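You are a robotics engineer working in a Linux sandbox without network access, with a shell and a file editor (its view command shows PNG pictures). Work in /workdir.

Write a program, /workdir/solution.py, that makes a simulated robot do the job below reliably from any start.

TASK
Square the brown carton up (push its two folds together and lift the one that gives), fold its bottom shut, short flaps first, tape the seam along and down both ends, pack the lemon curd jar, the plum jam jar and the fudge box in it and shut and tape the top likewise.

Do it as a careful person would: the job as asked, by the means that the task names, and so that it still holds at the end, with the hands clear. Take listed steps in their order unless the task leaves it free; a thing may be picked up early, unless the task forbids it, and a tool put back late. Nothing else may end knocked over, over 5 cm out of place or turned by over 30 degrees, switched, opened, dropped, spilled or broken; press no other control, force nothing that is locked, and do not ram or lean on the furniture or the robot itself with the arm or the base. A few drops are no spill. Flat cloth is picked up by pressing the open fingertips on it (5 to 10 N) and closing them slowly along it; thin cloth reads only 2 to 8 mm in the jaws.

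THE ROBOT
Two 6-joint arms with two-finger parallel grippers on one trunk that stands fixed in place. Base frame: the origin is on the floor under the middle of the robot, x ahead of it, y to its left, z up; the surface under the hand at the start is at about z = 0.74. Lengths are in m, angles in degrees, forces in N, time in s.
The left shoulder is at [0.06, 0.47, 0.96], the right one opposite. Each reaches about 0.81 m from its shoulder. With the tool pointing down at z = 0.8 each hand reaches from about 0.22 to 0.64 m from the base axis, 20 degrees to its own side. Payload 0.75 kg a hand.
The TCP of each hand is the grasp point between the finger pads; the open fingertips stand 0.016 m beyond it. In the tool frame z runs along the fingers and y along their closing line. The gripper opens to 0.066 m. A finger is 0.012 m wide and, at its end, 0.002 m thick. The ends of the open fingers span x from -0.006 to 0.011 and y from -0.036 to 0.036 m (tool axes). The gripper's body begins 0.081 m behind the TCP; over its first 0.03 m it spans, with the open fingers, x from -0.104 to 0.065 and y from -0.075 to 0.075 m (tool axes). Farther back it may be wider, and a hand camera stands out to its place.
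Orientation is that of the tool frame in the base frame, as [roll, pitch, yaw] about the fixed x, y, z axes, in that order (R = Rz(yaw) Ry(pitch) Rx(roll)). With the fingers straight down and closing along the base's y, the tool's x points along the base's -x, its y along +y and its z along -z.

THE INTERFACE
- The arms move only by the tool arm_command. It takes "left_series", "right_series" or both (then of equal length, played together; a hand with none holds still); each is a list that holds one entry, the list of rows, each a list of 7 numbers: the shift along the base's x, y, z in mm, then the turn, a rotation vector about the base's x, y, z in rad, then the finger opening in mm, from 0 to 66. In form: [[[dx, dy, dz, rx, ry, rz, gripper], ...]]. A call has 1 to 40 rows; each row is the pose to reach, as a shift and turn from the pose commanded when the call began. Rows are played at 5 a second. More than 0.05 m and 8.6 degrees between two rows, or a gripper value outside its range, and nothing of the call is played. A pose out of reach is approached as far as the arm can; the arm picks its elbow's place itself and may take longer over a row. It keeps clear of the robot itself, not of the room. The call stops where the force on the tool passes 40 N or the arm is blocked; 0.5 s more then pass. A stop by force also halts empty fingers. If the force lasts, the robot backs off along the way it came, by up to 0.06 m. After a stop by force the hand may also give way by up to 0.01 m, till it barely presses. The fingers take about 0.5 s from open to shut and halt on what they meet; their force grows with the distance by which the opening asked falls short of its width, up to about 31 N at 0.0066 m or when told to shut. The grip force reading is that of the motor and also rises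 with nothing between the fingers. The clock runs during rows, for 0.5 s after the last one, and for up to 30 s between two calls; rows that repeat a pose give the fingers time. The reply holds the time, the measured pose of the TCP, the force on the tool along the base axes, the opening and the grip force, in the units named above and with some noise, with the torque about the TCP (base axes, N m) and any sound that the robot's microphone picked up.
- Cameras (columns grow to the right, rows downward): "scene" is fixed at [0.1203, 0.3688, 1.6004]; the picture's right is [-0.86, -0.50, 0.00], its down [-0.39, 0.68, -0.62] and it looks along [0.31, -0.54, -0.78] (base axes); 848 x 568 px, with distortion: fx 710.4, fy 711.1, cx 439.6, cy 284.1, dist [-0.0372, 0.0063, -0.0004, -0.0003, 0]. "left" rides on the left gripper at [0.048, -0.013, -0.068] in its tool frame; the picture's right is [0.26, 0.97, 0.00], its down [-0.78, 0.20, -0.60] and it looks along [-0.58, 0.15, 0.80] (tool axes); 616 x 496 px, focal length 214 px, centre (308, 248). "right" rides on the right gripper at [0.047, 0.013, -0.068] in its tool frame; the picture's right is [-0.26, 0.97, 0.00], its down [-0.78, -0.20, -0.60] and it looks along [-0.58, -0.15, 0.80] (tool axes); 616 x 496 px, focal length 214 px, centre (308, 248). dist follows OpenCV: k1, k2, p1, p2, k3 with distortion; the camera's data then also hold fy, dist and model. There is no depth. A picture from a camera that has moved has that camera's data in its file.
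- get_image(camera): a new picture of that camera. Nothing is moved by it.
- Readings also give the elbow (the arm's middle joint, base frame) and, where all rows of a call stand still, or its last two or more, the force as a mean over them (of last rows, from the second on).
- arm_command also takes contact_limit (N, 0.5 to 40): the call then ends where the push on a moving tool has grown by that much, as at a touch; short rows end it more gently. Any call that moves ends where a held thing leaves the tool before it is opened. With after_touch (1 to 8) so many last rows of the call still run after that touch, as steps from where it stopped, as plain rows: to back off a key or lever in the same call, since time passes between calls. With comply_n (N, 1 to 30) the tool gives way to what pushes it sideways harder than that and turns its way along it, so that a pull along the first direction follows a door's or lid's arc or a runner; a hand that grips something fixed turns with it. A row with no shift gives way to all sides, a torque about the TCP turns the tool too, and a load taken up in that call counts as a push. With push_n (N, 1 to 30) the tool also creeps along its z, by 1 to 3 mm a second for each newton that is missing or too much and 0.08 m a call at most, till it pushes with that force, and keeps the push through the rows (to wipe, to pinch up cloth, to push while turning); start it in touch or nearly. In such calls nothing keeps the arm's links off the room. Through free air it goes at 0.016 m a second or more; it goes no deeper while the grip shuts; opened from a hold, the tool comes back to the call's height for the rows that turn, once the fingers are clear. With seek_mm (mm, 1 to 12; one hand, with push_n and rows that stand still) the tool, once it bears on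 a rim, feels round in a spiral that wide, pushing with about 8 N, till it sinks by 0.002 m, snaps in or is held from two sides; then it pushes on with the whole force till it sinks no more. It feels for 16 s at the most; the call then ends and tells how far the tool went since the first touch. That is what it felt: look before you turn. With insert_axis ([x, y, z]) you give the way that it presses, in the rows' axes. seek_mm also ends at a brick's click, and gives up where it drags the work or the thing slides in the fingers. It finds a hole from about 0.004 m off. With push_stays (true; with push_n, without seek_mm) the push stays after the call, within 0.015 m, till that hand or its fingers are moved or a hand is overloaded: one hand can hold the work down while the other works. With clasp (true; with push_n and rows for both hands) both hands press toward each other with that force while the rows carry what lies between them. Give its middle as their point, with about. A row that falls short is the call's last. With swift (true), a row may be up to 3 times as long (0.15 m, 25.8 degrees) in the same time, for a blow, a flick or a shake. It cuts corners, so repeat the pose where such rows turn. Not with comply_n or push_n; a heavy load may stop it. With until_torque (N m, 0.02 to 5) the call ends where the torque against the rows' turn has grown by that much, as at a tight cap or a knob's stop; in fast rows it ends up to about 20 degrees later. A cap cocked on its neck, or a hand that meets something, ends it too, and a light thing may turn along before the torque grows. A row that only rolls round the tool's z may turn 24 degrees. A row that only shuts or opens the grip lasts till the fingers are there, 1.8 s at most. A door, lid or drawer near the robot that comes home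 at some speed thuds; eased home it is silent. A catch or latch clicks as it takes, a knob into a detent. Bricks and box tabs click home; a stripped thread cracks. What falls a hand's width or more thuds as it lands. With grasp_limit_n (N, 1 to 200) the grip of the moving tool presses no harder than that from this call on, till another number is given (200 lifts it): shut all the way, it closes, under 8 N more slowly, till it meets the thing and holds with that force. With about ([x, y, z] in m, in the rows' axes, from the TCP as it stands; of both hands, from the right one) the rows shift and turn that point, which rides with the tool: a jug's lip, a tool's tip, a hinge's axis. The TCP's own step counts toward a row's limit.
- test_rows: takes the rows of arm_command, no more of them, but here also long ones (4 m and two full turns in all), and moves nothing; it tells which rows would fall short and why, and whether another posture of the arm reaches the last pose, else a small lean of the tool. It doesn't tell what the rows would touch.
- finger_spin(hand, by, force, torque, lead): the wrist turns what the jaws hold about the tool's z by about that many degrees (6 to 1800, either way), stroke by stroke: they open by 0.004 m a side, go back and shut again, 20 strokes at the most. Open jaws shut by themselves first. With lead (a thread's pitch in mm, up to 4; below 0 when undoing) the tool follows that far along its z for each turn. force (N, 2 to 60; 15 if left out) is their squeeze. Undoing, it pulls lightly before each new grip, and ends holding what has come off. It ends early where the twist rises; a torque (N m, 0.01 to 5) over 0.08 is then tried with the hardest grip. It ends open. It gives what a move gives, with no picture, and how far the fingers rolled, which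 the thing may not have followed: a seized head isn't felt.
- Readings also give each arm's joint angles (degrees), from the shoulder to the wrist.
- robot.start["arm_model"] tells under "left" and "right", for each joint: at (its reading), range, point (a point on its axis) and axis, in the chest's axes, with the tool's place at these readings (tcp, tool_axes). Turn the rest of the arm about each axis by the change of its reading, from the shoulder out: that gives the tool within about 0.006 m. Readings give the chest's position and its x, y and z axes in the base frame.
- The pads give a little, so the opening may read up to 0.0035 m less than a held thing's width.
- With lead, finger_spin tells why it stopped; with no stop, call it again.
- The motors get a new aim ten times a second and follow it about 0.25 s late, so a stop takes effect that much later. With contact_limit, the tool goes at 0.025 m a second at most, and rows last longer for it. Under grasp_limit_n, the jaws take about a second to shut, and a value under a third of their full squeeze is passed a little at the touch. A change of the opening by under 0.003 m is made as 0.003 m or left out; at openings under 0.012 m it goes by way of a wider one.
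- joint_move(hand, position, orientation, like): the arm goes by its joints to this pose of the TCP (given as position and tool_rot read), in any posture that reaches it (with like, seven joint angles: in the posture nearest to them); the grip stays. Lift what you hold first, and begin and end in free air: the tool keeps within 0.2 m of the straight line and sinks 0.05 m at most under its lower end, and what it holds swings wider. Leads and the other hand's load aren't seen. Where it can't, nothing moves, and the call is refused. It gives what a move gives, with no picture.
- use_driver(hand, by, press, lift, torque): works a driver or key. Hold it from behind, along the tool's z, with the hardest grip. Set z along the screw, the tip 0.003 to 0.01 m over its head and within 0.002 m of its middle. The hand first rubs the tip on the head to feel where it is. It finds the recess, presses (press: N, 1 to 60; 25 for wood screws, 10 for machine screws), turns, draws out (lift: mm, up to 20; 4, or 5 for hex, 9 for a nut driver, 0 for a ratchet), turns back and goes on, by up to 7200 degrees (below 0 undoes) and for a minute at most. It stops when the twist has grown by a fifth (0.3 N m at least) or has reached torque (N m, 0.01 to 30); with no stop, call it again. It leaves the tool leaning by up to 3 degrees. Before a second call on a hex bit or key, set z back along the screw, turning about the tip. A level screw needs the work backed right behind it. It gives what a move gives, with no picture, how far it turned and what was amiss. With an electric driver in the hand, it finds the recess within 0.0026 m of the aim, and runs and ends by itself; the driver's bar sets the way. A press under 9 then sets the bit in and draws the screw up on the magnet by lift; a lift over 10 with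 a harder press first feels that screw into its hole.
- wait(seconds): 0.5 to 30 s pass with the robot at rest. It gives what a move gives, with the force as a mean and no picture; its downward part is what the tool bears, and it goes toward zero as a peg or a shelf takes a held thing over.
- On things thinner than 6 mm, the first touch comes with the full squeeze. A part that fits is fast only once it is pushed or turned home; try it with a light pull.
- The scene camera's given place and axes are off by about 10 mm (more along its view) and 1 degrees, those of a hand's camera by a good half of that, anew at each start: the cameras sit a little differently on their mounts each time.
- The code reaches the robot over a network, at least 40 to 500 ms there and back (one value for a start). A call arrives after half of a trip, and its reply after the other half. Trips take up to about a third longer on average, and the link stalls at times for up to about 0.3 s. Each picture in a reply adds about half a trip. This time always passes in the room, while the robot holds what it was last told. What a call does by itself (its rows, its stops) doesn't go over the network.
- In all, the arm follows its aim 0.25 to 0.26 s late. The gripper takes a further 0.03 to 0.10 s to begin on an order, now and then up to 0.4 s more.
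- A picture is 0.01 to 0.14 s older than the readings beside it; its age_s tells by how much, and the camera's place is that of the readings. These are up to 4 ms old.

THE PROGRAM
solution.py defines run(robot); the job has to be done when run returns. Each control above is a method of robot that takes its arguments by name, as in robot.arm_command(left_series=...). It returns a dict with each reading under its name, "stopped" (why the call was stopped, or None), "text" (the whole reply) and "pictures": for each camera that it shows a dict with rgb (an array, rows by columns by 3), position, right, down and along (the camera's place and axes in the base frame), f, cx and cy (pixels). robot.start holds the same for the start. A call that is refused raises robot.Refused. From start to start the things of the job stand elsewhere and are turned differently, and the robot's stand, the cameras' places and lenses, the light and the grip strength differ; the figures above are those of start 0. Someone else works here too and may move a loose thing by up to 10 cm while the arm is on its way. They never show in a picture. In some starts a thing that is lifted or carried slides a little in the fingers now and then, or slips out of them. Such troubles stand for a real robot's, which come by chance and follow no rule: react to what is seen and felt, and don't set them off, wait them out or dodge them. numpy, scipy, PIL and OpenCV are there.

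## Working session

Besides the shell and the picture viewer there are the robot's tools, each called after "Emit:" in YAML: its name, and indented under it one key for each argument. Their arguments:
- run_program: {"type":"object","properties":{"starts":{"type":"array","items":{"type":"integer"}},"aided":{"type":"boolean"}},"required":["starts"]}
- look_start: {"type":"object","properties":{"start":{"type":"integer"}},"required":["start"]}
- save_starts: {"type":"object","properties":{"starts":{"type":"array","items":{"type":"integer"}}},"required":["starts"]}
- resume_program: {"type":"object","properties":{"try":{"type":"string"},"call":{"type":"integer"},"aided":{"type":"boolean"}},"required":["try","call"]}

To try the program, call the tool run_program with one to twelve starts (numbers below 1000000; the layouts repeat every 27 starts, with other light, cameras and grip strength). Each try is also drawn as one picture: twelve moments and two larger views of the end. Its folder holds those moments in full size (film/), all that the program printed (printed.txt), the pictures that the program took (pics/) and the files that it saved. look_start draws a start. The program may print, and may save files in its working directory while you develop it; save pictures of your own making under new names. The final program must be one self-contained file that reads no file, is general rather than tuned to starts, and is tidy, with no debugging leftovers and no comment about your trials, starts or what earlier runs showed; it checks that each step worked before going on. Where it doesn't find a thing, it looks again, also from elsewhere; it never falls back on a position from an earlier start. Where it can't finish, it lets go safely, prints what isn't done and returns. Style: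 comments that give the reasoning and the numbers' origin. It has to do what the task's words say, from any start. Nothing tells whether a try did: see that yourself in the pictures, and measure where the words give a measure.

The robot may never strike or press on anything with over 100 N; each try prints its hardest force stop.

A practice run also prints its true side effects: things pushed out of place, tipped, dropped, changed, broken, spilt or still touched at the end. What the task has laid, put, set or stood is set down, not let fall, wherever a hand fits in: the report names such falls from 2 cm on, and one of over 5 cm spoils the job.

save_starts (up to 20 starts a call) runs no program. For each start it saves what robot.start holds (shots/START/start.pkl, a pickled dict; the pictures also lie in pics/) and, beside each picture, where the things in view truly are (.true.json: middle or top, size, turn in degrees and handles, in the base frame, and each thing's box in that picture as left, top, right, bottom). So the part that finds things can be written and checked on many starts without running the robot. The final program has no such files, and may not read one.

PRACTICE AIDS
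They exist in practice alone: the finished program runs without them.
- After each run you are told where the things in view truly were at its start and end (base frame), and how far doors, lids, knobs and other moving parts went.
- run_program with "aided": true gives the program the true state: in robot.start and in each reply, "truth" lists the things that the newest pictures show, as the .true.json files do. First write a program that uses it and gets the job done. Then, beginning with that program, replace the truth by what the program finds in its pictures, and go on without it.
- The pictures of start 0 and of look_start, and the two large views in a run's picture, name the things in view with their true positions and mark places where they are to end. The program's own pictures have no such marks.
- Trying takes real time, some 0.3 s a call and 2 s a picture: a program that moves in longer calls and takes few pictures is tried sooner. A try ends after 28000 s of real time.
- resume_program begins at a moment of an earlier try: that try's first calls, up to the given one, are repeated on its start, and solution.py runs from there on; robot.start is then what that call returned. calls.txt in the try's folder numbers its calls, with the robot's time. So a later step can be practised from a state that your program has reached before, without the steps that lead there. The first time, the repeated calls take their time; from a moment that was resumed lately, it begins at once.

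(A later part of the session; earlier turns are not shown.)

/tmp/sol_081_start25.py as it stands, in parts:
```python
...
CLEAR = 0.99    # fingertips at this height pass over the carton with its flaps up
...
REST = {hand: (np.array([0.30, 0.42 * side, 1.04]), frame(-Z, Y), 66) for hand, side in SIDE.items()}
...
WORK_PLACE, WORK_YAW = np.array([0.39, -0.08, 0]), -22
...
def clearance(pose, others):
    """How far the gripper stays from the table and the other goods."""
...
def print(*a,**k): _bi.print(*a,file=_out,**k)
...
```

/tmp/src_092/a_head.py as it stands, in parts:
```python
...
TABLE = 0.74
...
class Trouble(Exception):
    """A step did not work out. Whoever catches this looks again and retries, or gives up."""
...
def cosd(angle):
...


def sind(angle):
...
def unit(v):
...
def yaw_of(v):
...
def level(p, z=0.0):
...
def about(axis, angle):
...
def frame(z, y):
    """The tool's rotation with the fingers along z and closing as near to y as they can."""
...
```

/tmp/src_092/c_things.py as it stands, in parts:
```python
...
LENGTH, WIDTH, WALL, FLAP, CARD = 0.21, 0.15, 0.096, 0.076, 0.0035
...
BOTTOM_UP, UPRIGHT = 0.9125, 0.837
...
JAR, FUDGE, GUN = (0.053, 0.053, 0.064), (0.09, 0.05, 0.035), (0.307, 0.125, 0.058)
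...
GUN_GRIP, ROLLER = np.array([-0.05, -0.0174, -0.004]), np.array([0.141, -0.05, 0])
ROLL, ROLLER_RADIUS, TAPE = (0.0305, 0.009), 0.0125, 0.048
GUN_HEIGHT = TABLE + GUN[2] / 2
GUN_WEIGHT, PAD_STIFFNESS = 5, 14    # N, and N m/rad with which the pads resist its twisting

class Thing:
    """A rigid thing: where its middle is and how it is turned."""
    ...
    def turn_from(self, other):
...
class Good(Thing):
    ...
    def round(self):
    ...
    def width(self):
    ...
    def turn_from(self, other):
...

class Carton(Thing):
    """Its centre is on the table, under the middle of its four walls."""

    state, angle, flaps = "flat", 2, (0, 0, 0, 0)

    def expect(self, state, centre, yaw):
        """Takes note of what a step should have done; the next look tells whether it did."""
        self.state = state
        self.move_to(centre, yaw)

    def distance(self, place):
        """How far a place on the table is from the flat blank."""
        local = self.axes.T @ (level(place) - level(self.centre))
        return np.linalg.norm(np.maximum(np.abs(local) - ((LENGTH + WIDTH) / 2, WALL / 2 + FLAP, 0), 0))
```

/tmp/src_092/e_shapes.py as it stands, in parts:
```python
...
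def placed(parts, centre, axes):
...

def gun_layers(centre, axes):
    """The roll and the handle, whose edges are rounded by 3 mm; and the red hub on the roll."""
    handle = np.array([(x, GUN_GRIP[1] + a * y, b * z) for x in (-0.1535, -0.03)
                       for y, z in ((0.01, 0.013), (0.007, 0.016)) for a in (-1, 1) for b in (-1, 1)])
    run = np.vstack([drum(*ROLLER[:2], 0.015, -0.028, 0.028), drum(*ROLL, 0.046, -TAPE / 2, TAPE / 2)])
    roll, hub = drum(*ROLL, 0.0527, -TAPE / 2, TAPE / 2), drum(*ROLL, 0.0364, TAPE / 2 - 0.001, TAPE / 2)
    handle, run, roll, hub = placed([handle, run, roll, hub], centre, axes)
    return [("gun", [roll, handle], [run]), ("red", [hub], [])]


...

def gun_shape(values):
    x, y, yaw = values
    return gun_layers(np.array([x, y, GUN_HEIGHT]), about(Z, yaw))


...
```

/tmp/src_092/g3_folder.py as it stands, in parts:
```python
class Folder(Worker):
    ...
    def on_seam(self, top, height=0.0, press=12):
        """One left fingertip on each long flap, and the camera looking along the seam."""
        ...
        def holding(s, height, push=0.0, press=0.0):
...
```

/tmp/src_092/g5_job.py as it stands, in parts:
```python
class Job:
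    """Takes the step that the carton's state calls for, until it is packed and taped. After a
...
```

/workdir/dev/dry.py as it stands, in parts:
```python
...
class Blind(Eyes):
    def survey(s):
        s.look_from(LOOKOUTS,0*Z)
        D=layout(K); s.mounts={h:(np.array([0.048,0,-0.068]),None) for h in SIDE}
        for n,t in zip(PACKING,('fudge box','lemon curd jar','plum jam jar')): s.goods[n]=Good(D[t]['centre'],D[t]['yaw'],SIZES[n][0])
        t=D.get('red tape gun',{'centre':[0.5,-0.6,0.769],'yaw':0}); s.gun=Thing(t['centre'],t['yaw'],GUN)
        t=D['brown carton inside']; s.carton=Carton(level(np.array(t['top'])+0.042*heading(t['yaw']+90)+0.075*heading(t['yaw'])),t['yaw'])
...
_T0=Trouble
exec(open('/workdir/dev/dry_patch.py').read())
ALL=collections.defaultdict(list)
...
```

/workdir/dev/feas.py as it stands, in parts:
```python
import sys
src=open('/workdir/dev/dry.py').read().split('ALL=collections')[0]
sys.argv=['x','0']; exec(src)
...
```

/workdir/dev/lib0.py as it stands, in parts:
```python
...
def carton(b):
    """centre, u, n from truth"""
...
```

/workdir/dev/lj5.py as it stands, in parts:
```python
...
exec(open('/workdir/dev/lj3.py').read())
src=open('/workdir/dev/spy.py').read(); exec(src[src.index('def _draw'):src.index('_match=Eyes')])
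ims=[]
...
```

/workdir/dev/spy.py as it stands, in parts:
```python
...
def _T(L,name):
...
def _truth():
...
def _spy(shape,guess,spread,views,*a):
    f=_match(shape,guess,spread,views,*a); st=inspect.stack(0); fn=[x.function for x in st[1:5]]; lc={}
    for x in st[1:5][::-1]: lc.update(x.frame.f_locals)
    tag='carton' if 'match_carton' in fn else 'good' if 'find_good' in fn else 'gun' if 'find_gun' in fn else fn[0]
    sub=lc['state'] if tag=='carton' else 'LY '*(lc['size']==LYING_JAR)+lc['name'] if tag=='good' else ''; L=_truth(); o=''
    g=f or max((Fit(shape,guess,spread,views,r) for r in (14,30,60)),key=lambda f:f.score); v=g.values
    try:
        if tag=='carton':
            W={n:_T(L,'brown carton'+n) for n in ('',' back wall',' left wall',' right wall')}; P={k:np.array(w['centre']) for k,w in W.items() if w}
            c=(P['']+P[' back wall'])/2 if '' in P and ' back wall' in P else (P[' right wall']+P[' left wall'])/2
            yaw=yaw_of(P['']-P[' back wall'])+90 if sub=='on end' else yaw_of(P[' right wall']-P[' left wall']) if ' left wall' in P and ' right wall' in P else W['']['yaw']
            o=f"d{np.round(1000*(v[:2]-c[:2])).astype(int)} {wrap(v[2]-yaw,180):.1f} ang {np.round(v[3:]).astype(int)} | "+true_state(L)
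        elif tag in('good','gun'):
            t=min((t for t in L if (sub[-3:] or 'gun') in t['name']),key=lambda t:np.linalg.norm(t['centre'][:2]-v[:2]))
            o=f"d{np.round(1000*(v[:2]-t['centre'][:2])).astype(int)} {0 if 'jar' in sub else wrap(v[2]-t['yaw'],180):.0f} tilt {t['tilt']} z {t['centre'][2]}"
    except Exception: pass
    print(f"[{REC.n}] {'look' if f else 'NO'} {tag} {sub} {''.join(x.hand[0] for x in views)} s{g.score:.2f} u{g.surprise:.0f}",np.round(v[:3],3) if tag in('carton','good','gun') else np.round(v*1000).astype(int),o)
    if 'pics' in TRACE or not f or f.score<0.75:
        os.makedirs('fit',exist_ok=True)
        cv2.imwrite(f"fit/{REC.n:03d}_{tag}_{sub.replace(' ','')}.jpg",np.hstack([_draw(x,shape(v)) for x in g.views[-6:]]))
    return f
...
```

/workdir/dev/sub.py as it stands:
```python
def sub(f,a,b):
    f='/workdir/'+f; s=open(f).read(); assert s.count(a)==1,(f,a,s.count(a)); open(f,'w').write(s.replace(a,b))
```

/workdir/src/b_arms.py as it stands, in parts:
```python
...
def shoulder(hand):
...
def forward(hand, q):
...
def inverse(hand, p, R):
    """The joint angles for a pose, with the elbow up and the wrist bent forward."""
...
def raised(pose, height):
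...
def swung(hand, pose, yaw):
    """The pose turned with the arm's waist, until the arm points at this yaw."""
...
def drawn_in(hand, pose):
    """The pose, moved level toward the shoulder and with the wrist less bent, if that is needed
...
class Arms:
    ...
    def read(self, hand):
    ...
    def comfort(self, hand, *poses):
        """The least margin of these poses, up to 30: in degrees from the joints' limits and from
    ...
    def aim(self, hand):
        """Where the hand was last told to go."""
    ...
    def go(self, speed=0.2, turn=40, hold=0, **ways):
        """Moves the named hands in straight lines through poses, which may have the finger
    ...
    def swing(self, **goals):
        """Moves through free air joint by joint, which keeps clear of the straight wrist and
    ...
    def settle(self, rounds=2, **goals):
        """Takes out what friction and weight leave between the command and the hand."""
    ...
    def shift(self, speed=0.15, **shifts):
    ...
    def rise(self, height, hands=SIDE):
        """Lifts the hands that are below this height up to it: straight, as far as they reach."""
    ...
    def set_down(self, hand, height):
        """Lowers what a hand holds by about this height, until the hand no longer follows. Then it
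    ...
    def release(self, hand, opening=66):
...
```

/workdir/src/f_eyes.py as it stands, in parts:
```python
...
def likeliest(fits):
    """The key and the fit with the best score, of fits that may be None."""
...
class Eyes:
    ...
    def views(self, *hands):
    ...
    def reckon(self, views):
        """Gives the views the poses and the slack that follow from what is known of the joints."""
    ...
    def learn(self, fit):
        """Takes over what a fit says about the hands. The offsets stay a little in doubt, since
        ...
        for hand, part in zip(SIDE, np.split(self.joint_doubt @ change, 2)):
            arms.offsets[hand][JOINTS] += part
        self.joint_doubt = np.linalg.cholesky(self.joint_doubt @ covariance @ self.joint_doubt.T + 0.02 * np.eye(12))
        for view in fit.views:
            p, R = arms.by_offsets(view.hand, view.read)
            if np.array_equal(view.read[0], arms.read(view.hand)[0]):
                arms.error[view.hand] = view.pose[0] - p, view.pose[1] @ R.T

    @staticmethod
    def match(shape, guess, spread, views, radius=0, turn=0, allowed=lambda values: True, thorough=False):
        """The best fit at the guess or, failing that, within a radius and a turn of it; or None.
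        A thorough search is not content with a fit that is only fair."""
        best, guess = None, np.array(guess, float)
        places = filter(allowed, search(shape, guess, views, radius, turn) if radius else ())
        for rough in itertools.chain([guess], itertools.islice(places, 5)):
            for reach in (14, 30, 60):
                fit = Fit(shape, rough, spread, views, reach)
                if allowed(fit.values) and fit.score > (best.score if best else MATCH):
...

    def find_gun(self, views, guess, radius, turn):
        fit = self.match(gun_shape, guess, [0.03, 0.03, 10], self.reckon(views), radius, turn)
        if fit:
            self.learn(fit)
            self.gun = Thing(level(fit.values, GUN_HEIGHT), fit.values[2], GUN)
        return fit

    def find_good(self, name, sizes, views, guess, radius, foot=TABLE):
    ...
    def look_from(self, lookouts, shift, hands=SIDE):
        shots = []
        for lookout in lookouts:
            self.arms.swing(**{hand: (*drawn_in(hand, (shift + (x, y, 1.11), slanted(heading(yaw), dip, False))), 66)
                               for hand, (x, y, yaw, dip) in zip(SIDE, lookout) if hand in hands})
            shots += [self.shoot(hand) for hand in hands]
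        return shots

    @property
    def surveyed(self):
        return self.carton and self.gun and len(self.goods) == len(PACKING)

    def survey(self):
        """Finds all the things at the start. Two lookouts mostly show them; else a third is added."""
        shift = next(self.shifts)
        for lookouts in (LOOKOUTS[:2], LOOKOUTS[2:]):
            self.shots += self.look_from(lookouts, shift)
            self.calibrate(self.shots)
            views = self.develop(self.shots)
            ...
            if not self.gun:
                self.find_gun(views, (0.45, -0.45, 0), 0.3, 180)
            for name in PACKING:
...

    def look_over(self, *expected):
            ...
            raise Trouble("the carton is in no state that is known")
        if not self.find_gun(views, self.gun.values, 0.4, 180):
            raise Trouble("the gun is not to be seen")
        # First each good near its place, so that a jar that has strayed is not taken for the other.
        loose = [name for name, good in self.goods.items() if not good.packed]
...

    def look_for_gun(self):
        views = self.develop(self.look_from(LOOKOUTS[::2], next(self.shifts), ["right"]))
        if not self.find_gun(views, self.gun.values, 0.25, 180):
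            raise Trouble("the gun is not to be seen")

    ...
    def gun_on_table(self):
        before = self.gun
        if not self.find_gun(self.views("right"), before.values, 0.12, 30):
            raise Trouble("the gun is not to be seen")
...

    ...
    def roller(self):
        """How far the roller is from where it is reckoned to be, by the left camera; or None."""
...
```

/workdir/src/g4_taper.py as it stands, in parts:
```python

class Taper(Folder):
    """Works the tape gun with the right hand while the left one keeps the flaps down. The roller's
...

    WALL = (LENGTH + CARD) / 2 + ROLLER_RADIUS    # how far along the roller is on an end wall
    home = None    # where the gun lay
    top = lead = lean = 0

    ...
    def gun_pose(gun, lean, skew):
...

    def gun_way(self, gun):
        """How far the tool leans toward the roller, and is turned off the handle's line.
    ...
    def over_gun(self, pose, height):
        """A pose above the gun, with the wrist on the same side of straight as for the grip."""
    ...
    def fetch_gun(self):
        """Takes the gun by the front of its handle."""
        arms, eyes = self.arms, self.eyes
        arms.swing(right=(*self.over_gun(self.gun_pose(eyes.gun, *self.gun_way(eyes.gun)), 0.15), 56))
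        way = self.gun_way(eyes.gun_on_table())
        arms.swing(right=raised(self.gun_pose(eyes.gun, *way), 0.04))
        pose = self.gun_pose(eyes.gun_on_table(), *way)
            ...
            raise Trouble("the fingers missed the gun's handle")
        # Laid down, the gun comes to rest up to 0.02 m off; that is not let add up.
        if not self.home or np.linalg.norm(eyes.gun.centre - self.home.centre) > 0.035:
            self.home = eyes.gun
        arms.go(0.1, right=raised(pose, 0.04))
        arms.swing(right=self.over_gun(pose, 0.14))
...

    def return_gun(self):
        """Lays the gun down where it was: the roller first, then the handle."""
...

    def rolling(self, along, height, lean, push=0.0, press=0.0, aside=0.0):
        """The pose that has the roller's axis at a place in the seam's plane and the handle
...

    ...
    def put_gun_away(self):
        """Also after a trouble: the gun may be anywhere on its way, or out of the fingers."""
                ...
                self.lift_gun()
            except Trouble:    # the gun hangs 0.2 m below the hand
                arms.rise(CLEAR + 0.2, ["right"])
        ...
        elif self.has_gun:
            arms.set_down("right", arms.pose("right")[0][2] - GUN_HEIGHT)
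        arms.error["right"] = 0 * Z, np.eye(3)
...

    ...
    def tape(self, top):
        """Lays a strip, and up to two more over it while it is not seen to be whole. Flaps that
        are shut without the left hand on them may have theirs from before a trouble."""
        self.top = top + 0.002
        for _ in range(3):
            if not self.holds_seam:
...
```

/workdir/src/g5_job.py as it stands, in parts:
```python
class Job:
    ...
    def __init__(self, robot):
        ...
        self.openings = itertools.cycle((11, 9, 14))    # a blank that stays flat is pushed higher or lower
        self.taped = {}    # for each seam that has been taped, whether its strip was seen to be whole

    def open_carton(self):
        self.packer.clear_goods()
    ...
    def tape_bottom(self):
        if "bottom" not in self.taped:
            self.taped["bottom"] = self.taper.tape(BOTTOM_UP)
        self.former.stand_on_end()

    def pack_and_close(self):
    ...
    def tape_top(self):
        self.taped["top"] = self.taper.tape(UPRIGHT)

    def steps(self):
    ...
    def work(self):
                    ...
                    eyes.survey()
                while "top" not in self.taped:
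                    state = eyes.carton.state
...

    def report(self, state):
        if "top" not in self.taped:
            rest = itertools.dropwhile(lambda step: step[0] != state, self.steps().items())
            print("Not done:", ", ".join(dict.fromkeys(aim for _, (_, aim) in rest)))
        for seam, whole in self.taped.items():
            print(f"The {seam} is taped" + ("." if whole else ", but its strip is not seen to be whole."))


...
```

View /workdir/v/m.png

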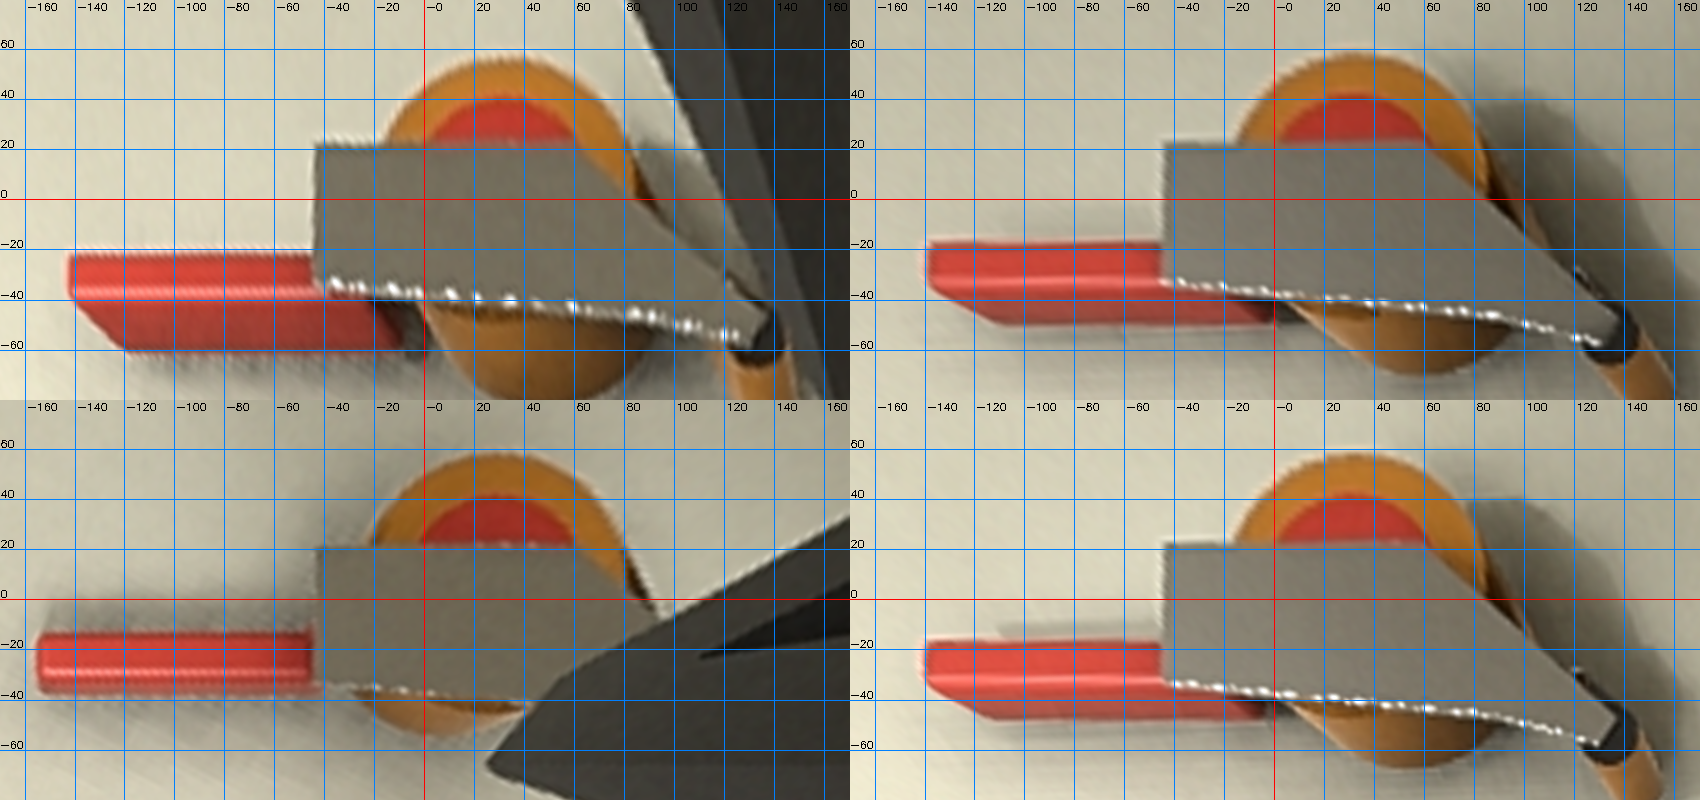

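```bash
cd /workdir; grep -n "GUN_HEIGHT\|gun_shape\|gun_layers" src/*.py dev/spy.py dev/dry*.py | cut -c1-140; python3 - <<'EOF'
exec(open('dev/sub.py').read())
sub('src/c_things.py','''GUN_HEIGHT = TABLE + GUN[2] / 2
''','''# What the gun can rest on: its side plate, as at the start, or once it has been dropped also its
# hub, or on edge its roll or its roller. For each, how it is turned and the height of its middle.
GUN_RESTS = {"plate": (np.eye(3), 0.029), "hub": (about(X, 180), 0.027),
             "roll": (about(Y, -20) @ about(X, -90), 0.052),
             "roller": (about(Y, -6) @ about(X, 90), 0.046)}
''')
sub('src/c_things.py','''class Carton(Thing):''','''class Gun(Thing):
    def __init__(self, place, yaw, rest="plate"):
        turn, height = GUN_RESTS[rest]
        super().__init__(level(place, TABLE + height), about(Z, yaw) @ turn, GUN)
        self.rest = rest


class Carton(Thing):''')
sub('src/e_shapes.py','''def gun_layers(centre, axes):
    """The roll and the handle, whose edges are rounded by 3 mm; and the red hub on the roll."""
''','''def gun_layers(centre, axes, fallen=False):
    """The roll and the handle, whose edges are rounded by 3 mm; and the red hub on the roll.
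    On a gun that has fallen over, the grey side plate may hide any of them."""
''')
sub('src/e_shapes.py','''    handle, run, roll, hub = placed([handle, run, roll, hub], centre, axes)
    return [("gun", [roll, handle], [run]), ("red", [hub], [])]
''','''    plate = np.array([(x, y, z) for z in (-0.029, -0.027) for x, y in (
        (-0.043, -0.033), (-0.043, 0.022), (0.061, 0.022), (0.137, -0.046), (0.13, -0.058))])
    handle, run, roll, hub, plate = placed([handle, run, roll, hub, plate], centre, axes)
    if fallen:
        return [("gun", [roll, handle], [run, plate])]
    return [("gun", [roll, handle], [run]), ("red", [hub], [])]
''')
sub('src/e_shapes.py','''def gun_shape(values):
    x, y, yaw = values
    return gun_layers(np.array([x, y, GUN_HEIGHT]), about(Z, yaw))
''','''def gun_shape(rest):
    def shape(values):
        gun = Gun(values, values[2], rest)
        return gun_layers(gun.centre, gun.axes, rest != "plate")
    return shape
''')
sub('src/f_eyes.py','''    def find_gun(self, views, guess, radius, turn):
        fit = self.match(gun_shape, guess, [0.03, 0.03, 10], self.reckon(views), radius, turn)
        if fit:
            self.learn(fit)
            self.gun = Thing(level(fit.values, GUN_HEIGHT), fit.values[2], GUN)
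        return fit
''','''    def find_gun(self, rests, views, guess, radius, turn):
        """Finds the gun in one of these rests. A good fit of the first spares trying the others."""
        fits = {}
        for rest in rests:
            fits[rest] = self.match(gun_shape(rest), guess, [0.03, 0.03, 10], self.reckon(views),
                                    radius, turn, thorough=len(rests) > 1)
            if rest == "plate" and fits[rest] and fits[rest].score > 0.8:
                break
        rest, fit = likeliest(fits)
        if fit:
            self.gun = Gun(fit.values, fit.values[2], rest)
            if rest == "plate":    # the other rests are not exact enough to learn from
                self.learn(fit)
        return fit
''')
sub('src/f_eyes.py','self.find_gun(views, (0.45, -0.45, 0), 0.3, 180)','self.find_gun(["plate"], views, (0.45, -0.45, 0), 0.3, 180)')
sub('src/f_eyes.py','''        if not self.find_gun(views, self.gun.values, 0.4, 180):
            raise Trouble("the gun is not to be seen")
''','''        self.find_gun(GUN_RESTS, views, self.gun.values, 0.4, 180)
''')
sub('src/f_eyes.py','if not self.find_gun(views, self.gun.values, 0.25, 180):','if not self.find_gun(GUN_RESTS, views, self.gun.values, 0.4, 180):')
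sub('src/f_eyes.py','if not self.find_gun(self.views("right"), before.values, 0.12, 30):','if not self.find_gun([before.rest], self.views("right"), before.values, 0.12, 30):')

s=open('src/g4_taper.py').read()
a=s.index('    @staticmethod\n    def gun_pose'); b=s.index('    def rolling(')
keeper=s[a:b]; s=s[:a]+s[b:]
hg='''    @property
    def has_gun(self):
        return self.arms.holding["right"] and 15 < self.arms.width("right") < 28

'''
assert hg in s; s=s.replace(hg,'')
s=s.replace('class Taper(Folder):','class Taper(Folder, GunKeeper):').replace('    home = None    # where the gun lay\n','')
s=s.replace('arms.pose("right")[0][2] - GUN_HEIGHT)','arms.pose("right")[0][2] - self.home.centre[2])')
open('src/g4_taper.py','w').write(s)
keeper=keeper.replace('''        # Laid down, the gun comes to rest up to 0.02 m off; that is not let add up.
        if not self.home or np.linalg.norm(eyes.gun.centre - self.home.centre) > 0.035:
            self.home = eyes.gun
''','').replace('''        arms, eyes = self.arms, self.eyes
        arms.swing(right=(*self.over_gun(self.gun_pose(eyes.gun''','''        arms, eyes = self.arms, self.eyes
        self.home = self.home or eyes.gun
        self.right_gun()
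        arms.swing(right=(*self.over_gun(self.gun_pose(eyes.gun''')
open('src/g3_keeper.py','w').write('''

class GunKeeper(Worker):
    """Takes the tape gun with the right hand and puts it back, also after it has been dropped."""

    home = None    # where the gun lay before it was first taken

'''+hg+keeper+'''    def take_fallen(self, grip, way, rest, force):
        """Takes the gun as `grip(gun, side, lean)` has it, with the closing line to either side and
        the fingers leaning toward the roller, to bring it into a rest in the middle of the arm's
        reach. Returns the poses that lead there, which `way` gives for the same arguments."""
        arms, eyes = self.arms, self.eyes
        away = unit(level(self.home.centre - shoulder("right")))
        places = [Gun(shoulder("right") + 0.42 * away, yaw_of(away) + skew, rest) for skew in (0, -20, 20)]
        others = [Thing(eyes.carton.centre, eyes.carton.yaw, (LENGTH, WIDTH, 2 * CLEAR)), *eyes.goods.values()]

        def score(choice):
            there, side, lean = choice
            pose = grip(eyes.gun, side, lean)
            margin = arms.comfort("right", pose, raised(pose, 0.05), *way(there, side, lean))
            return min(margin, 12) + 2000 * min(clearance(pose, others), 0.01) - abs(lean) / 10
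        there, *how = max(itertools.product(places, (1, -1), range(-45, 46, 5)), key=score)
        arms.swing(right=(*drawn_in("right", raised(grip(eyes.gun, *how), 0.12)), 66))
        pose = grip(eyes.gun_on_table(), *how)
        arms.go(0.1, right=raised(pose, 0.05))
        arms.settle(right=raised(pose, 0.05))
        arms.shift(0.08, right=-0.05 * Z)
        arms.settle(1, right=pose)
        arms.grip("right", force)
        if arms.width("right") < 15:
            raise Trouble("the fingers missed the fallen gun")
        return way(there, *how)

    def lay_flat(self):
        """Carries a gun that stands on edge by the top of its roll, and tips it onto its plate."""
        arms = self.arms

        def grip(gun, side, lean):
            top = gun.centre + gun.axes @ (*ROLL, -0.002) + 0.035 * Z
            return top, frame(gun.u * sind(lean) - Z * cosd(lean), side * gun.n)

        def way(gun, *how):
            """It is stood beside the place, toward which the open fingers then push it over."""
            (p, R), aside = grip(gun, *how), 0.075 * gun.axes[:, 2]
            return [(p + shift, R) for shift in (aside + 0.1 * Z, aside + 0.02 * Z, aside + 0.015 * Z, 0.015 * Z)]
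        above, low, *push = self.take_fallen(grip, way, self.eyes.gun.rest, 200)
        arms.rise(above[0][2], ["right"])
        arms.swing(right=above)
        arms.go(0.1, right=low)
        arms.set_down("right", 0.02)
        arms.release("right")
        arms.go(0.04, right=push)

    def turn_round(self):
        """Lets the gun hang from the end of its handle, where it turns freely in a light grip.
        Stood on its roller, it can then be laid down to any side."""
        arms, end = self.arms, np.array([-0.128, GUN_GRIP[1], 0])
        length = ROLLER[0] + ROLLER_RADIUS - end[0]

        def grip(gun, side, lean):
            return gun.centre + gun.axes @ end, frame(gun.u * sind(lean) - Z * cosd(lean), side * gun.axes[:, 1])

        def way(gun, side, _):
            """An arc about the roller's edge. The fingers' lean swings the gun to the right side."""
            poses = {angle: grip(gun, side, 30 - angle / 4) for angle in range(0, 91, 10)}
            arc = [(p + (length * (1 - sind(angle)) + GUN[2] / 2 * cosd(angle)) * gun.u
                    + (length * cosd(angle) - GUN[2] / 2 * (1 - sind(angle))) * Z, R) for angle, (p, R) in poses.items()]
            return [raised(arc[0], 0.08), *arc]
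        above, *arc = self.take_fallen(grip, way, "plate", 15)
        arms.rise(above[0][2], ["right"])
        arms.swing(right=above)
        arms.go(0.08, right=arc[:-1])
        arms.go(0.05, right=raised(arc[-1], 0.02))
        arms.set_down("right", 0.02)

    def right_gun(self):
        """Brings a gun that has been dropped to lie on its plate, turned so that it can be taken."""
        arms, eyes = self.arms, self.eyes
        for _ in range(4):
            gun = eyes.gun
            if gun.rest == "plate" and arms.comfort("right", self.gun_pose(gun, *self.gun_way(gun))) > 3:
                return
            try:
                self.turn_round() if gun.rest in ("plate", "hub") else self.lay_flat()
            finally:
                arms.release("right")
            arms.rise(0.92, ["right"])
            eyes.look_for_gun()
        raise Trouble("the gun does not come to lie on its plate")

    def restore_gun(self):
        """Puts the gun back in its place, unless it is there as nearly as it can be laid down."""
        for _ in range(2):
            gun = self.eyes.gun
            if gun.rest == "plate" and np.linalg.norm(gun.centre - self.home.centre) < 0.035 and abs(gun.turn_from(self.home)) < 20:
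                return
            self.fetch_gun()
            self.return_gun()
''')
sub('src/g5_job.py','''            self.taped["bottom"] = self.taper.tape(BOTTOM_UP)
''','''            self.taped["bottom"] = self.taper.tape(BOTTOM_UP)
        self.taper.restore_gun()
''')
sub('src/g5_job.py','''        self.taped["top"] = self.taper.tape(UPRIGHT)
''','''        if "top" not in self.taped:
            self.taped["top"] = self.taper.tape(UPRIGHT)
        self.taper.restore_gun()
        self.done = True
''')
sub('src/g5_job.py','''whether its strip was seen to be whole
''','''whether its strip was seen to be whole
        self.done = False
''')
sub('src/g5_job.py','while "top" not in self.taped:','while not self.done:')
sub('src/g5_job.py','''for _, (_, aim) in rest)))
''','''for _, (_, aim) in rest)))
        elif not self.done:
            print("Not done: put the gun back")
''')
sub('dev/dry.py',"s.gun=Thing(t['centre'],t['yaw'],GUN)","s.gun=Gun(t['centre'],t['yaw'])")
sub('dev/spy.py',"if tag=='good' else ''; L=_truth()","if tag=='good' else lc['rest'] if tag=='gun' else ''; L=_truth()")
sub('dev/spy.py',"(sub[-3:] or 'gun') in t['name']","('gun' if tag=='gun' else sub[-3:]) in t['name']")
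EOF
python3 dev/dry.py all | grep -v "is taped" | cut -c1-300
```

```text
src/c_things.py:20:GUN_HEIGHT = TABLE + GUN[2] / 2
src/e_shapes.py:49:def gun_layers(centre, axes):
src/e_shapes.py:69:def gun_shape(values):
src/e_shapes.py:71:    return gun_layers(np.array([x, y, GUN_HEIGHT]), about(Z, yaw))
src/f_eyes.py:109:        fit = self.match(gun_shape, guess, [0.03, 0.03, 10], self.reckon(views), radius, turn)
src/f_eyes.py:112:            self.gun = Thing(level(fit.values, GUN_HEIGHT), fit.values[2], GUN)
src/f_eyes.py:237:        fit = self.match(lambda values: gun_layers(*grip(values)), np.zeros(6), [0.012, 0.002, 0.008, 0.03, 0.2, 0.03], [v
src/g4_taper.py:210:            arms.set_down("right", arms.pose("right")[0][2] - GUN_HEIGHT)
r lr 0 FAILED , in work
  File "<string>", line 2114, in tape_bottom
  File "<string>", line 1891, in restore_gun
AttributeError: 'NoneType' object has no attribute 'centre'

0 288; lr 1 FAILED , in work
  File "<string>", line 2114, in tape_bottom
  File "<string>", line 1891, in restore_gun
AttributeError: 'NoneType' object has no attribute 'centre'

1 276; r 2 FAILED , in work
  File "<string>", line 2114, in tape_bottom
  File "<string>", line 1891, in restore_gun
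AttributeError: 'NoneType' object has no attribute 'centre'

2 244; r 3 FAILED , in work
  File "<string>", line 2114, in tape_bottom
  File "<string>", line 1891, in restore_gun
AttributeError: 'NoneType' object has no attribute 'centre'

3 220; r lr 4 FAILED , in work
  File "<string>", line 2114, in tape_bottom
  File "<string>", line 1891, in restore_gun
AttributeError: 'NoneType' object has no attribute 'centre'

4 261; r 5 FAILED , in work
  File "<string>", line 2114, in tape_bottom
  File "<string>", line 1891, in restore_gun
AttributeError: 'NoneType' object has no attribute 'centre'

5 242; r lr 6 FAILED , in work
  File "<string>", line 2114, in tape_bottom
  File "<string>", line 1891, in restore_gun
AttributeError: 'NoneType' object has no attribute 'centre'

6 262; lr 7 FAILED , in work
  File "<string>", line 2114, in tape_bottom
  File "<string>", line 1891, in restore_gun
AttributeError: 'NoneType' object has no attribute 'centre'

7 253; <8 right fudge box off 0.030 tilt 45 to [ 0.36 -0.8 ]>
r 8 FAILED , in work
  File "<string>", line 2114, in tape_bottom
  File "<string>", line 1891, in restore_gun
AttributeError: 'NoneType' object has no attribute 'centre'

8 219; r 9 FAILED , in work
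  File "<string>", line 2114, in tape_bottom
  File "<string>", line 1891, in restore_gun
AttributeError: 'NoneType' object has no attribute 'centre'

9 243; lr 10 FAILED , in work
  File "<string>", line 2114, in tape_bottom
  File "<string>", line 1891, in restore_gun
AttributeError: 'NoneType' object has no attribute 'centre'

10 270; r 11 FAILED , in work
  File "<string>", line 2114, in tape_bottom
  File "<string>", line 1891, in restore_gun
AttributeError: 'NoneType' object has no attribute 'centre'

11 281; r 12 FAILED , in work
  File "<string>", line 2114, in tape_bottom
  File "<string>", line 1891, in restore_gun
AttributeError: 'NoneType' object has no attribute 'centre'

12 247; r 13 FAILED , in work
  File "<string>", line 2114, in tape_bottom
  File "<string>", line 1891, in restore_gun
AttributeError: 'NoneType' object has no attribute 'centre'

13 274; r lr 14 FAILED , in work
  File "<string>", line 2114, in tape_bottom
  File "<string>", line 1891, in restore_gun
AttributeError: 'NoneType' object has no attribute 'centre'

14 290; r 15 FAILED , in work
  File "<string>", line 2114, in tape_bottom
  File "<string>", line 1891, in restore_gun
AttributeError: 'NoneType' object has no attribute 'centre'

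15 277; r 16 FAILED , in work
  File "<string>", line 2114, in tape_bottom
  File "<string>", line 1891, in restore_gun
AttributeError: 'NoneType' object has no attribute 'centre'

16 299; r 17 FAILED , in work
  File "<string>", line 2114, in tape_bottom
  File "<string>", line 1891, in restore_gun
AttributeError: 'NoneType' object has no attribute 'centre'

17 249; lr 18 FAILED , in work
  File "<string>", line 2114, in tape_bottom
  File "<string>", line 1891, in restore_gun
AttributeError: 'NoneType' object has no attribute 'centre'

18 282; r 19 FAILED , in work
  File "<string>", line 2114, in tape_bottom
  File "<string>", line 1891, in restore_gun
AttributeError: 'NoneType' object has no attribute 'centre'

19 243; r 20 FAILED , in work
  File "<string>", line 2114, in tape_bottom
  File "<string>", line 1891, in restore_gun
AttributeError: 'NoneType' object has no attribute 'centre'

20 248; r 21 FAILED , in work
  File "<string>", line 2114, in tape_bottom
  File "<string>", line 1891, in restore_gun
AttributeError: 'NoneType' object has no attribute 'centre'

21 269; r 22 FAILED , in work
  File "<string>", line 2114, in tape_bottom
  File "<string>", line 1891, in restore_gun
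AttributeError: 'NoneType' object has no attribute 'centre'

22 271; lr 23 FAILED , in work
  File "<string>", line 2114, in tape_bottom
  File "<string>", line 1891, in restore_gun
AttributeError: 'NoneType' object has no attribute 'centre'

23 276; r 24 FAILED , in work
  File "<string>", line 2114, in tape_bottom
  File "<string>", line 1891, in restore_gun
AttributeError: 'NoneType' object has no attribute 'centre'

24 240; r 25 FAILED , in work
  File "<string>", line 2114, in tape_bottom
  File "<string>", line 1891, in restore_gun
AttributeError: 'NoneType' object has no attribute 'centre'

25 220; <26 left fudge box off 0.015 tilt 40 to [0.33  0.108]>
lr 26 FAILED , in work
  File "<string>", line 2114, in tape_bottom
  File "<string>", line 1891, in restore_gun
AttributeError: 'NoneType' object has no attribute 'centre'

26 295; 
r pick:1196<move_good:1253 q2 [(8, 4)]
r pick:1201<move_good:1253 q2 [(8, 4)]
l pick:1196<move_good:1253 q2 [(26, 5)]
l pick:1201<move_good:1253 q2 [(26, 5)]
```

```bash
cd /workdir; python3 - <<'EOF'
exec(open('dev/sub.py').read())
sub('src/g3_keeper.py','''        self.home = self.home or eyes.gun
''','')
sub('src/g4_taper.py','''        self.top = top + 0.002
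''','''        self.top, self.home = top + 0.002, self.home or self.eyes.gun
''')
open('dev/dry_patch.py','a').write('''Taper.holds_seam=property(lambda s: np.linalg.norm(s.arms.aim("left")[0]-s.on_seam(s.top)[0])<0.03)
''')
EOF
python3 dev/dry.py all | grep -v "is taped" | cut -c1-200 | tail -12
cat > dev/extra.py <<'EOF'
def _gt():
    t=_T(_truth(),'red tape gun'); return t and (t['centre'],t['yaw'],t['tilt'])
def _w(s):
    A,E,T=s.arms,s.eyes,s.taper
    E.survey(); T.home=E.gun; T.top=BOTTOM_UP; A.swing(left=REST['left'])
    rng=np.random.default_rng(int(abs(E.gun.centre[0])*1e6))
    print('HOME',T.home.values)
    for k in range(5):
      try:
        T.fetch_gun()
        pose=T.gun_pose(T.home,*T.gun_way(T.home))
        a=A.aim('right'); box=E.carton; E.carton=Carton(WORK_PLACE,WORK_YAW); b=swung('right',T.rolling(0.06,0.05,10,aside=-0.12),rng.uniform(-15,5)); E.carton=box
        f=rng.uniform(0,1); q=inverse('right',*a)*(1-f)+inverse('right',*b)*f; p,R=forward('right',q)
        A.swing(right=(level(p,max(p[2],1.0)),R)); A.shift(right=-rng.uniform(0,0.08)*Z)
        A.release('right'); A.rise(1.05,['right'])
        E.look_for_gun(); print('DROPPED f %.2f'%f,E.gun.rest,np.round(E.gun.values,3),_gt())
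        T.restore_gun(); print('RESTORED',np.round(E.gun.values,3),_gt(),A.reading['time'])
      except Trouble as e:
        print('Trouble:',e,_gt())
        try: T.put_gun_away(); E.look_for_gun(); T.restore_gun(); print('RESTORED later',_gt())
        except Trouble as e: print('Trouble: again',e,_gt()); return
Job.work=_w
EOF
bash dev/b.sh "turn_round lay_flat pics"
```

```text
7 697; <8 right fudge box off 0.030 tilt 45 to [ 0.36 -0.8 ]>
25 658; <26 left fudge box off 0.015 tilt 40 to [0.33  0.108]>
26 737; 
r pick:1196<move_good:1253 q2 [(8, 4)]
r pick:1201<move_good:1253 q2 [(8, 4)]
l pick:1196<move_good:1253 q2 [(26, 5)]
l pick:1201<move_good:1253 q2 [(26, 5)]
```

Emit:
run_program:
  starts: [23,7,11]
  aided: true

```text
start 23: the program ran to its end; ended at 7 s after 6 calls; force stops 0; side effects: none; picture: runs/095_start23/film.png
truly, at the start (base frame, m): brown carton middle [0.398, -0.055, 0.742], turned -103.0 degrees; lemon curd jar middle [0.295, 0.125, 0.772], turned 153.0 degrees; brown carton inside top [0.357, -0.046, 0.818], turned -103.0 degrees; plum jam jar middle [0.435, 0.204, 0.772], turned -59.0 degrees; fudge box middle [0.546, 0.124, 0.757], turned -6.0 degrees; brown carton left bottom flap middle [0.325, -0.007, 0.748], turned to 0.0 degrees (shut 90.0, open 0.0); brown carton left wall middle [0.405, -0.026, 0.748], turned to 2.0 degrees (shut 90.0, open 0.0); brown carton front bottom flap middle [0.314, -0.035, 0.742], turned to 0.0 degrees (shut 90.0, open 0.0); brown carton back bottom flap middle [0.279, -0.181, 0.751], turned to 0.0 degrees (shut 90.0, open 0.0); brown carton right bottom flap middle [0.276, -0.211, 0.744], turned to -0.0 degrees (shut 90.0, open 0.0); brown carton left top flap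 middle [0.485, -0.045, 0.748], turned to 0.0 degrees (shut 90.0, open 0.0); brown carton back wall middle [0.363, -0.201, 0.751], turned to 178.0 degrees (shut 90.0, open 0.0); brown carton right wall middle [0.356, -0.231, 0.744], turned to 2.0 degrees (shut 90.0, open 0.0); brown carton front top flap middle [0.482, -0.075, 0.742], turned to 0.0 degrees (shut 90.0, open 0.0); brown carton back top flap middle [0.447, -0.221, 0.751], turned to 0.0 degrees (shut 90.0, open 0.0); brown carton right top flap middle [0.436, -0.25, 0.744], turned to -0.0 degrees (shut 90.0, open 0.0)
truly, at the end (base frame, m): lemon curd jar middle [0.295, 0.125, 0.772], turned 153.0 degrees; brown carton inside top [0.357, -0.046, 0.818], turned -103.0 degrees; plum jam jar middle [0.435, 0.204, 0.772], turned -59.0 degrees; fudge box middle [0.546, 0.124, 0.757], turned -6.0 degrees; red tape gun middle [0.453, -0.465, 0.769], turned -12.0 degrees; brown carton right top flap middle [0.436, -0.25, 0.744], turned to -0.0 degrees (shut 90.0, open 0.0); brown carton back top flap middle [0.447, -0.221, 0.751], turned to 0.0 degrees (shut 90.0, open 0.0); brown carton left wall middle [0.405, -0.026, 0.748], turned to 2.0 degrees (shut 90.0, open 0.0); brown carton left bottom flap middle [0.325, -0.007, 0.748], turned to 0.0 degrees (shut 90.0, open 0.0); brown carton right wall middle [0.356, -0.231, 0.744], turned to 2.0 degrees (shut 90.0, open 0.0); brown carton left top flap middle [0.485, -0.045, 0.748], turned to 0.0 degrees (shut 90.0, open 0.0); brown carton back wall middle [0.363, -0.201, 0.751], turned to 178.0 degrees (shut 90.0, open 0.0); brown carton front bottom flap middle [0.314, -0.035, 0.742], turned to 0.0 degrees (shut 90.0, open 0.0); brown carton front top flap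 middle [0.482, -0.075, 0.742], turned to 0.0 degrees (shut 90.0, open 0.0); brown carton right bottom flap middle [0.276, -0.211, 0.744], turned to -0.0 degrees (shut 90.0, open 0.0)
truly, parts that move: brown carton left bottom flap turns from 90 (shut) to 0 (open) degrees: 0 at the start, 0 to 0 on the way, 0 at the end; brown carton left wall turns from 90 (shut) to 0 (open) degrees: 2 at the start, 2 to 2 on the way, 2 at the end; brown carton front bottom flap turns from 90 (shut) to 0 (open) degrees: 0 at the start, 0 to 0 on the way, 0 at the end; brown carton back bottom flap turns from 90 (shut) to 0 (open) degrees: 0 at the start, 0 to 0 on the way, 0 at the end; brown carton right bottom flap turns from 90 (shut) to 0 (open) degrees: -0 at the start, -0 to -0 on the way, -0 at the end; brown carton left top flap turns from 90 (shut) to 0 (open) degrees: 0 at the start, 0 to 0 on the way, 0 at the end; brown carton back wall turns from 90 (shut) to 0 (open) degrees: 178 at the start, 178 to 178 on the way, 178 at the end; brown carton right wall turns from 90 (shut) to 0 (open) degrees: 2 at the start, 2 to 2 on the way, 2 at the end
TypeError: _spy() got an unexpected keyword argument 'thorough'

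start 7: the program ran to its end; ended at 5 s after 6 calls; force stops 0; side effects: none; picture: runs/095_start7/film.png
truly, at the start (base frame, m): brown carton middle [0.416, -0.055, 0.742], turned -90.0 degrees; lemon curd jar middle [0.281, 0.205, 0.772], turned 79.0 degrees; brown carton inside top [0.374, -0.055, 0.818], turned -90.0 degrees; plum jam jar middle [0.365, 0.097, 0.772], turned 18.0 degrees; fudge box middle [0.46, 0.26, 0.757], turned -24.0 degrees; brown carton left bottom flap middle [0.334, -0.025, 0.748], turned to 0.0 degrees (shut 90.0, open 0.0); brown carton front bottom flap middle [0.33, -0.055, 0.742], turned to 0.0 degrees (shut 90.0, open 0.0); brown carton back bottom flap middle [0.33, -0.205, 0.751], turned to 0.0 degrees (shut 90.0, open 0.0); brown carton left wall middle [0.416, -0.025, 0.748], turned to 2.0 degrees (shut 90.0, open 0.0); brown carton back wall middle [0.416, -0.205, 0.751], turned to 178.0 degrees (shut 90.0, open 0.0); brown carton left top flap middle [0.498, -0.025, 0.748], turned to 0.0 degrees (shut 90.0, open 0.0); brown carton front top flap middle [0.502, -0.055, 0.742], turned to 0.0 degrees (shut 90.0, open 0.0); brown carton back top flap middle [0.502, -0.205, 0.751], turned to 0.0 degrees (shut 90.0, open 0.0)
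truly, at the end (base frame, m): brown carton middle [0.416, -0.055, 0.742], turned -90.0 degrees; lemon curd jar middle [0.281, 0.205, 0.772], turned 79.0 degrees; brown carton inside top [0.374, -0.055, 0.818], turned -90.0 degrees; plum jam jar middle [0.365, 0.097, 0.772], turned 18.0 degrees; fudge box middle [0.46, 0.26, 0.757], turned -24.0 degrees; red tape gun middle [0.44, -0.456, 0.769], turned 10.0 degrees; brown carton left wall middle [0.416, -0.025, 0.748], turned to 2.0 degrees (shut 90.0, open 0.0); brown carton left top flap middle [0.498, -0.025, 0.748], turned to 0.0 degrees (shut 90.0, open 0.0); brown carton right top flap middle [0.498, -0.235, 0.744], turned to -0.0 degrees (shut 90.0, open 0.0); brown carton back wall middle [0.416, -0.205, 0.751], turned to 178.0 degrees (shut 90.0, open 0.0); brown carton left bottom flap middle [0.334, -0.025, 0.748], turned to 0.0 degrees (shut 90.0, open 0.0); brown carton back top flap middle [0.502, -0.205, 0.751], turned to 0.0 degrees (shut 90.0, open 0.0); brown carton back bottom flap middle [0.33, -0.205, 0.751], turned to 0.0 degrees (shut 90.0, open 0.0); brown carton front top flap middle [0.502, -0.055, 0.742], turned to 0.0 degrees (shut 90.0, open 0.0); brown carton front bottom flap middle [0.33, -0.055, 0.742], turned to 0.0 degrees (shut 90.0, open 0.0)
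truly, parts that move: brown carton left bottom flap turns from 90 (shut) to 0 (open) degrees: 0 at the start, 0 to 0 on the way, 0 at the end; brown carton front bottom flap turns from 90 (shut) to 0 (open) degrees: 0 at the start, 0 to 0 on the way, 0 at the end; brown carton back bottom flap turns from 90 (shut) to 0 (open) degrees: 0 at the start, 0 to 0 on the way, 0 at the end; brown carton left wall turns from 90 (shut) to 0 (open) degrees: 2 at the start, 2 to 2 on the way, 2 at the end; brown carton back wall turns from 90 (shut) to 0 (open) degrees: 178 at the start, 178 to 178 on the way, 178 at the end; brown carton left top flap turns from 90 (shut) to 0 (open) degrees: 0 at the start, 0 to 0 on the way, 0 at the end; brown carton front top flap turns from 90 (shut) to 0 (open) degrees: 0 at the start, 0 to 0 on the way, 0 at the end; brown carton back top flap turns from 90 (shut) to 0 (open) degrees: 0 at the start, 0 to 0 on the way, 0 at the end
TypeError: _spy() got an unexpected keyword argument 'thorough'

start 11: the program ran to its end; ended at 5 s after 6 calls; force stops 0; side effects: none; picture: runs/095_start11/film.png
truly, at the start (base frame, m): brown carton middle [0.494, -0.057, 0.742], turned -88.0 degrees; lemon curd jar middle [0.336, 0.157, 0.772], turned 67.0 degrees; brown carton inside top [0.452, -0.058, 0.818], turned -88.0 degrees; plum jam jar middle [0.69, 0.217, 0.772], turned 40.0 degrees; fudge box middle [0.558, 0.223, 0.757], turned 90.0 degrees; brown carton left bottom flap middle [0.411, -0.029, 0.748], turned to 0.0 degrees (shut 90.0, open 0.0); brown carton front bottom flap middle [0.408, -0.06, 0.742], turned to 0.0 degrees (shut 90.0, open 0.0); brown carton back bottom flap middle [0.413, -0.209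, 0.751], turned to 0.0 degrees (shut 90.0, open 0.0); brown carton left wall middle [0.493, -0.027, 0.748], turned to 2.0 degrees (shut 90.0, open 0.0); brown carton right bottom flap middle [0.418, -0.239, 0.744], turned to -0.0 degrees (shut 90.0, open 0.0); brown carton back wall middle [0.499, -0.207, 0.751], turned to 178.0 degrees (shut 90.0, open 0.0); brown carton left top flap middle [0.576, -0.024, 0.748], turned to 0.0 degrees (shut 90.0, open 0.0); brown carton right wall middle [0.5, -0.237, 0.744], turned to 2.0 degrees (shut 90.0, open 0.0); brown carton front top flap middle [0.581, -0.054, 0.742], turned to 0.0 degrees (shut 90.0, open 0.0); brown carton back top flap middle [0.586, -0.204, 0.751], turned to 0.0 degrees (shut 90.0, open 0.0)
truly, at the end (base frame, m): brown carton middle [0.494, -0.057, 0.742], turned -88.0 degrees; lemon curd jar middle [0.336, 0.157, 0.772], turned 67.0 degrees; brown carton inside top [0.452, -0.058, 0.818], turned -88.0 degrees; plum jam jar middle [0.69, 0.217, 0.772], turned 40.0 degrees; fudge box middle [0.558, 0.223, 0.757], turned 90.0 degrees; red tape gun middle [0.549, -0.487, 0.769], turned -13.0 degrees; brown carton right bottom flap middle [0.418, -0.239, 0.744], turned to -0.0 degrees (shut 90.0, open 0.0); brown carton left bottom flap middle [0.411, -0.029, 0.748], turned to 0.0 degrees (shut 90.0, open 0.0); brown carton left wall middle [0.493, -0.027, 0.748], turned to 2.0 degrees (shut 90.0, open 0.0); brown carton right wall middle [0.5, -0.237, 0.744], turned to 2.0 degrees (shut 90.0, open 0.0); brown carton back bottom flap middle [0.413, -0.209, 0.751], turned to 0.0 degrees (shut 90.0, open 0.0); brown carton back wall middle [0.499, -0.207, 0.751], turned to 178.0 degrees (shut 90.0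, open 0.0); brown carton left top flap middle [0.576, -0.024, 0.748], turned to 0.0 degrees (shut 90.0, open 0.0); brown carton front bottom flap middle [0.408, -0.06, 0.742], turned to 0.0 degrees (shut 90.0, open 0.0); brown carton right top flap middle [0.583, -0.234, 0.744], turned to -0.0 degrees (shut 90.0, open 0.0); brown carton back top flap middle [0.586, -0.204, 0.751], turned to 0.0 degrees (shut 90.0, open 0.0)
truly, parts that move: brown carton left bottom flap turns from 90 (shut) to 0 (open) degrees: 0 at the start, 0 to 0 on the way, 0 at the end; brown carton front bottom flap turns from 90 (shut) to 0 (open) degrees: 0 at the start, 0 to 0 on the way, 0 at the end; brown carton back bottom flap turns from 90 (shut) to 0 (open) degrees: 0 at the start, 0 to 0 on the way, 0 at the end; brown carton left wall turns from 90 (shut) to 0 (open) degrees: 2 at the start, 2 to 2 on the way, 2 at the end; brown carton right bottom flap turns from 90 (shut) to 0 (open) degrees: -0 at the start, -0 to -0 on the way, -0 at the end; brown carton back wall turns from 90 (shut) to 0 (open) degrees: 178 at the start, 178 to 178 on the way, 178 at the end; brown carton left top flap turns from 90 (shut) to 0 (open) degrees: 0 at the start, 0 to 0 on the way, 0 at the end; brown carton right wall turns from 90 (shut) to 0 (open) degrees: 2 at the start, 2 to 2 on the way, 2 at the end
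TypeError: _spy() got an unexpected keyword argument 'thorough'
```

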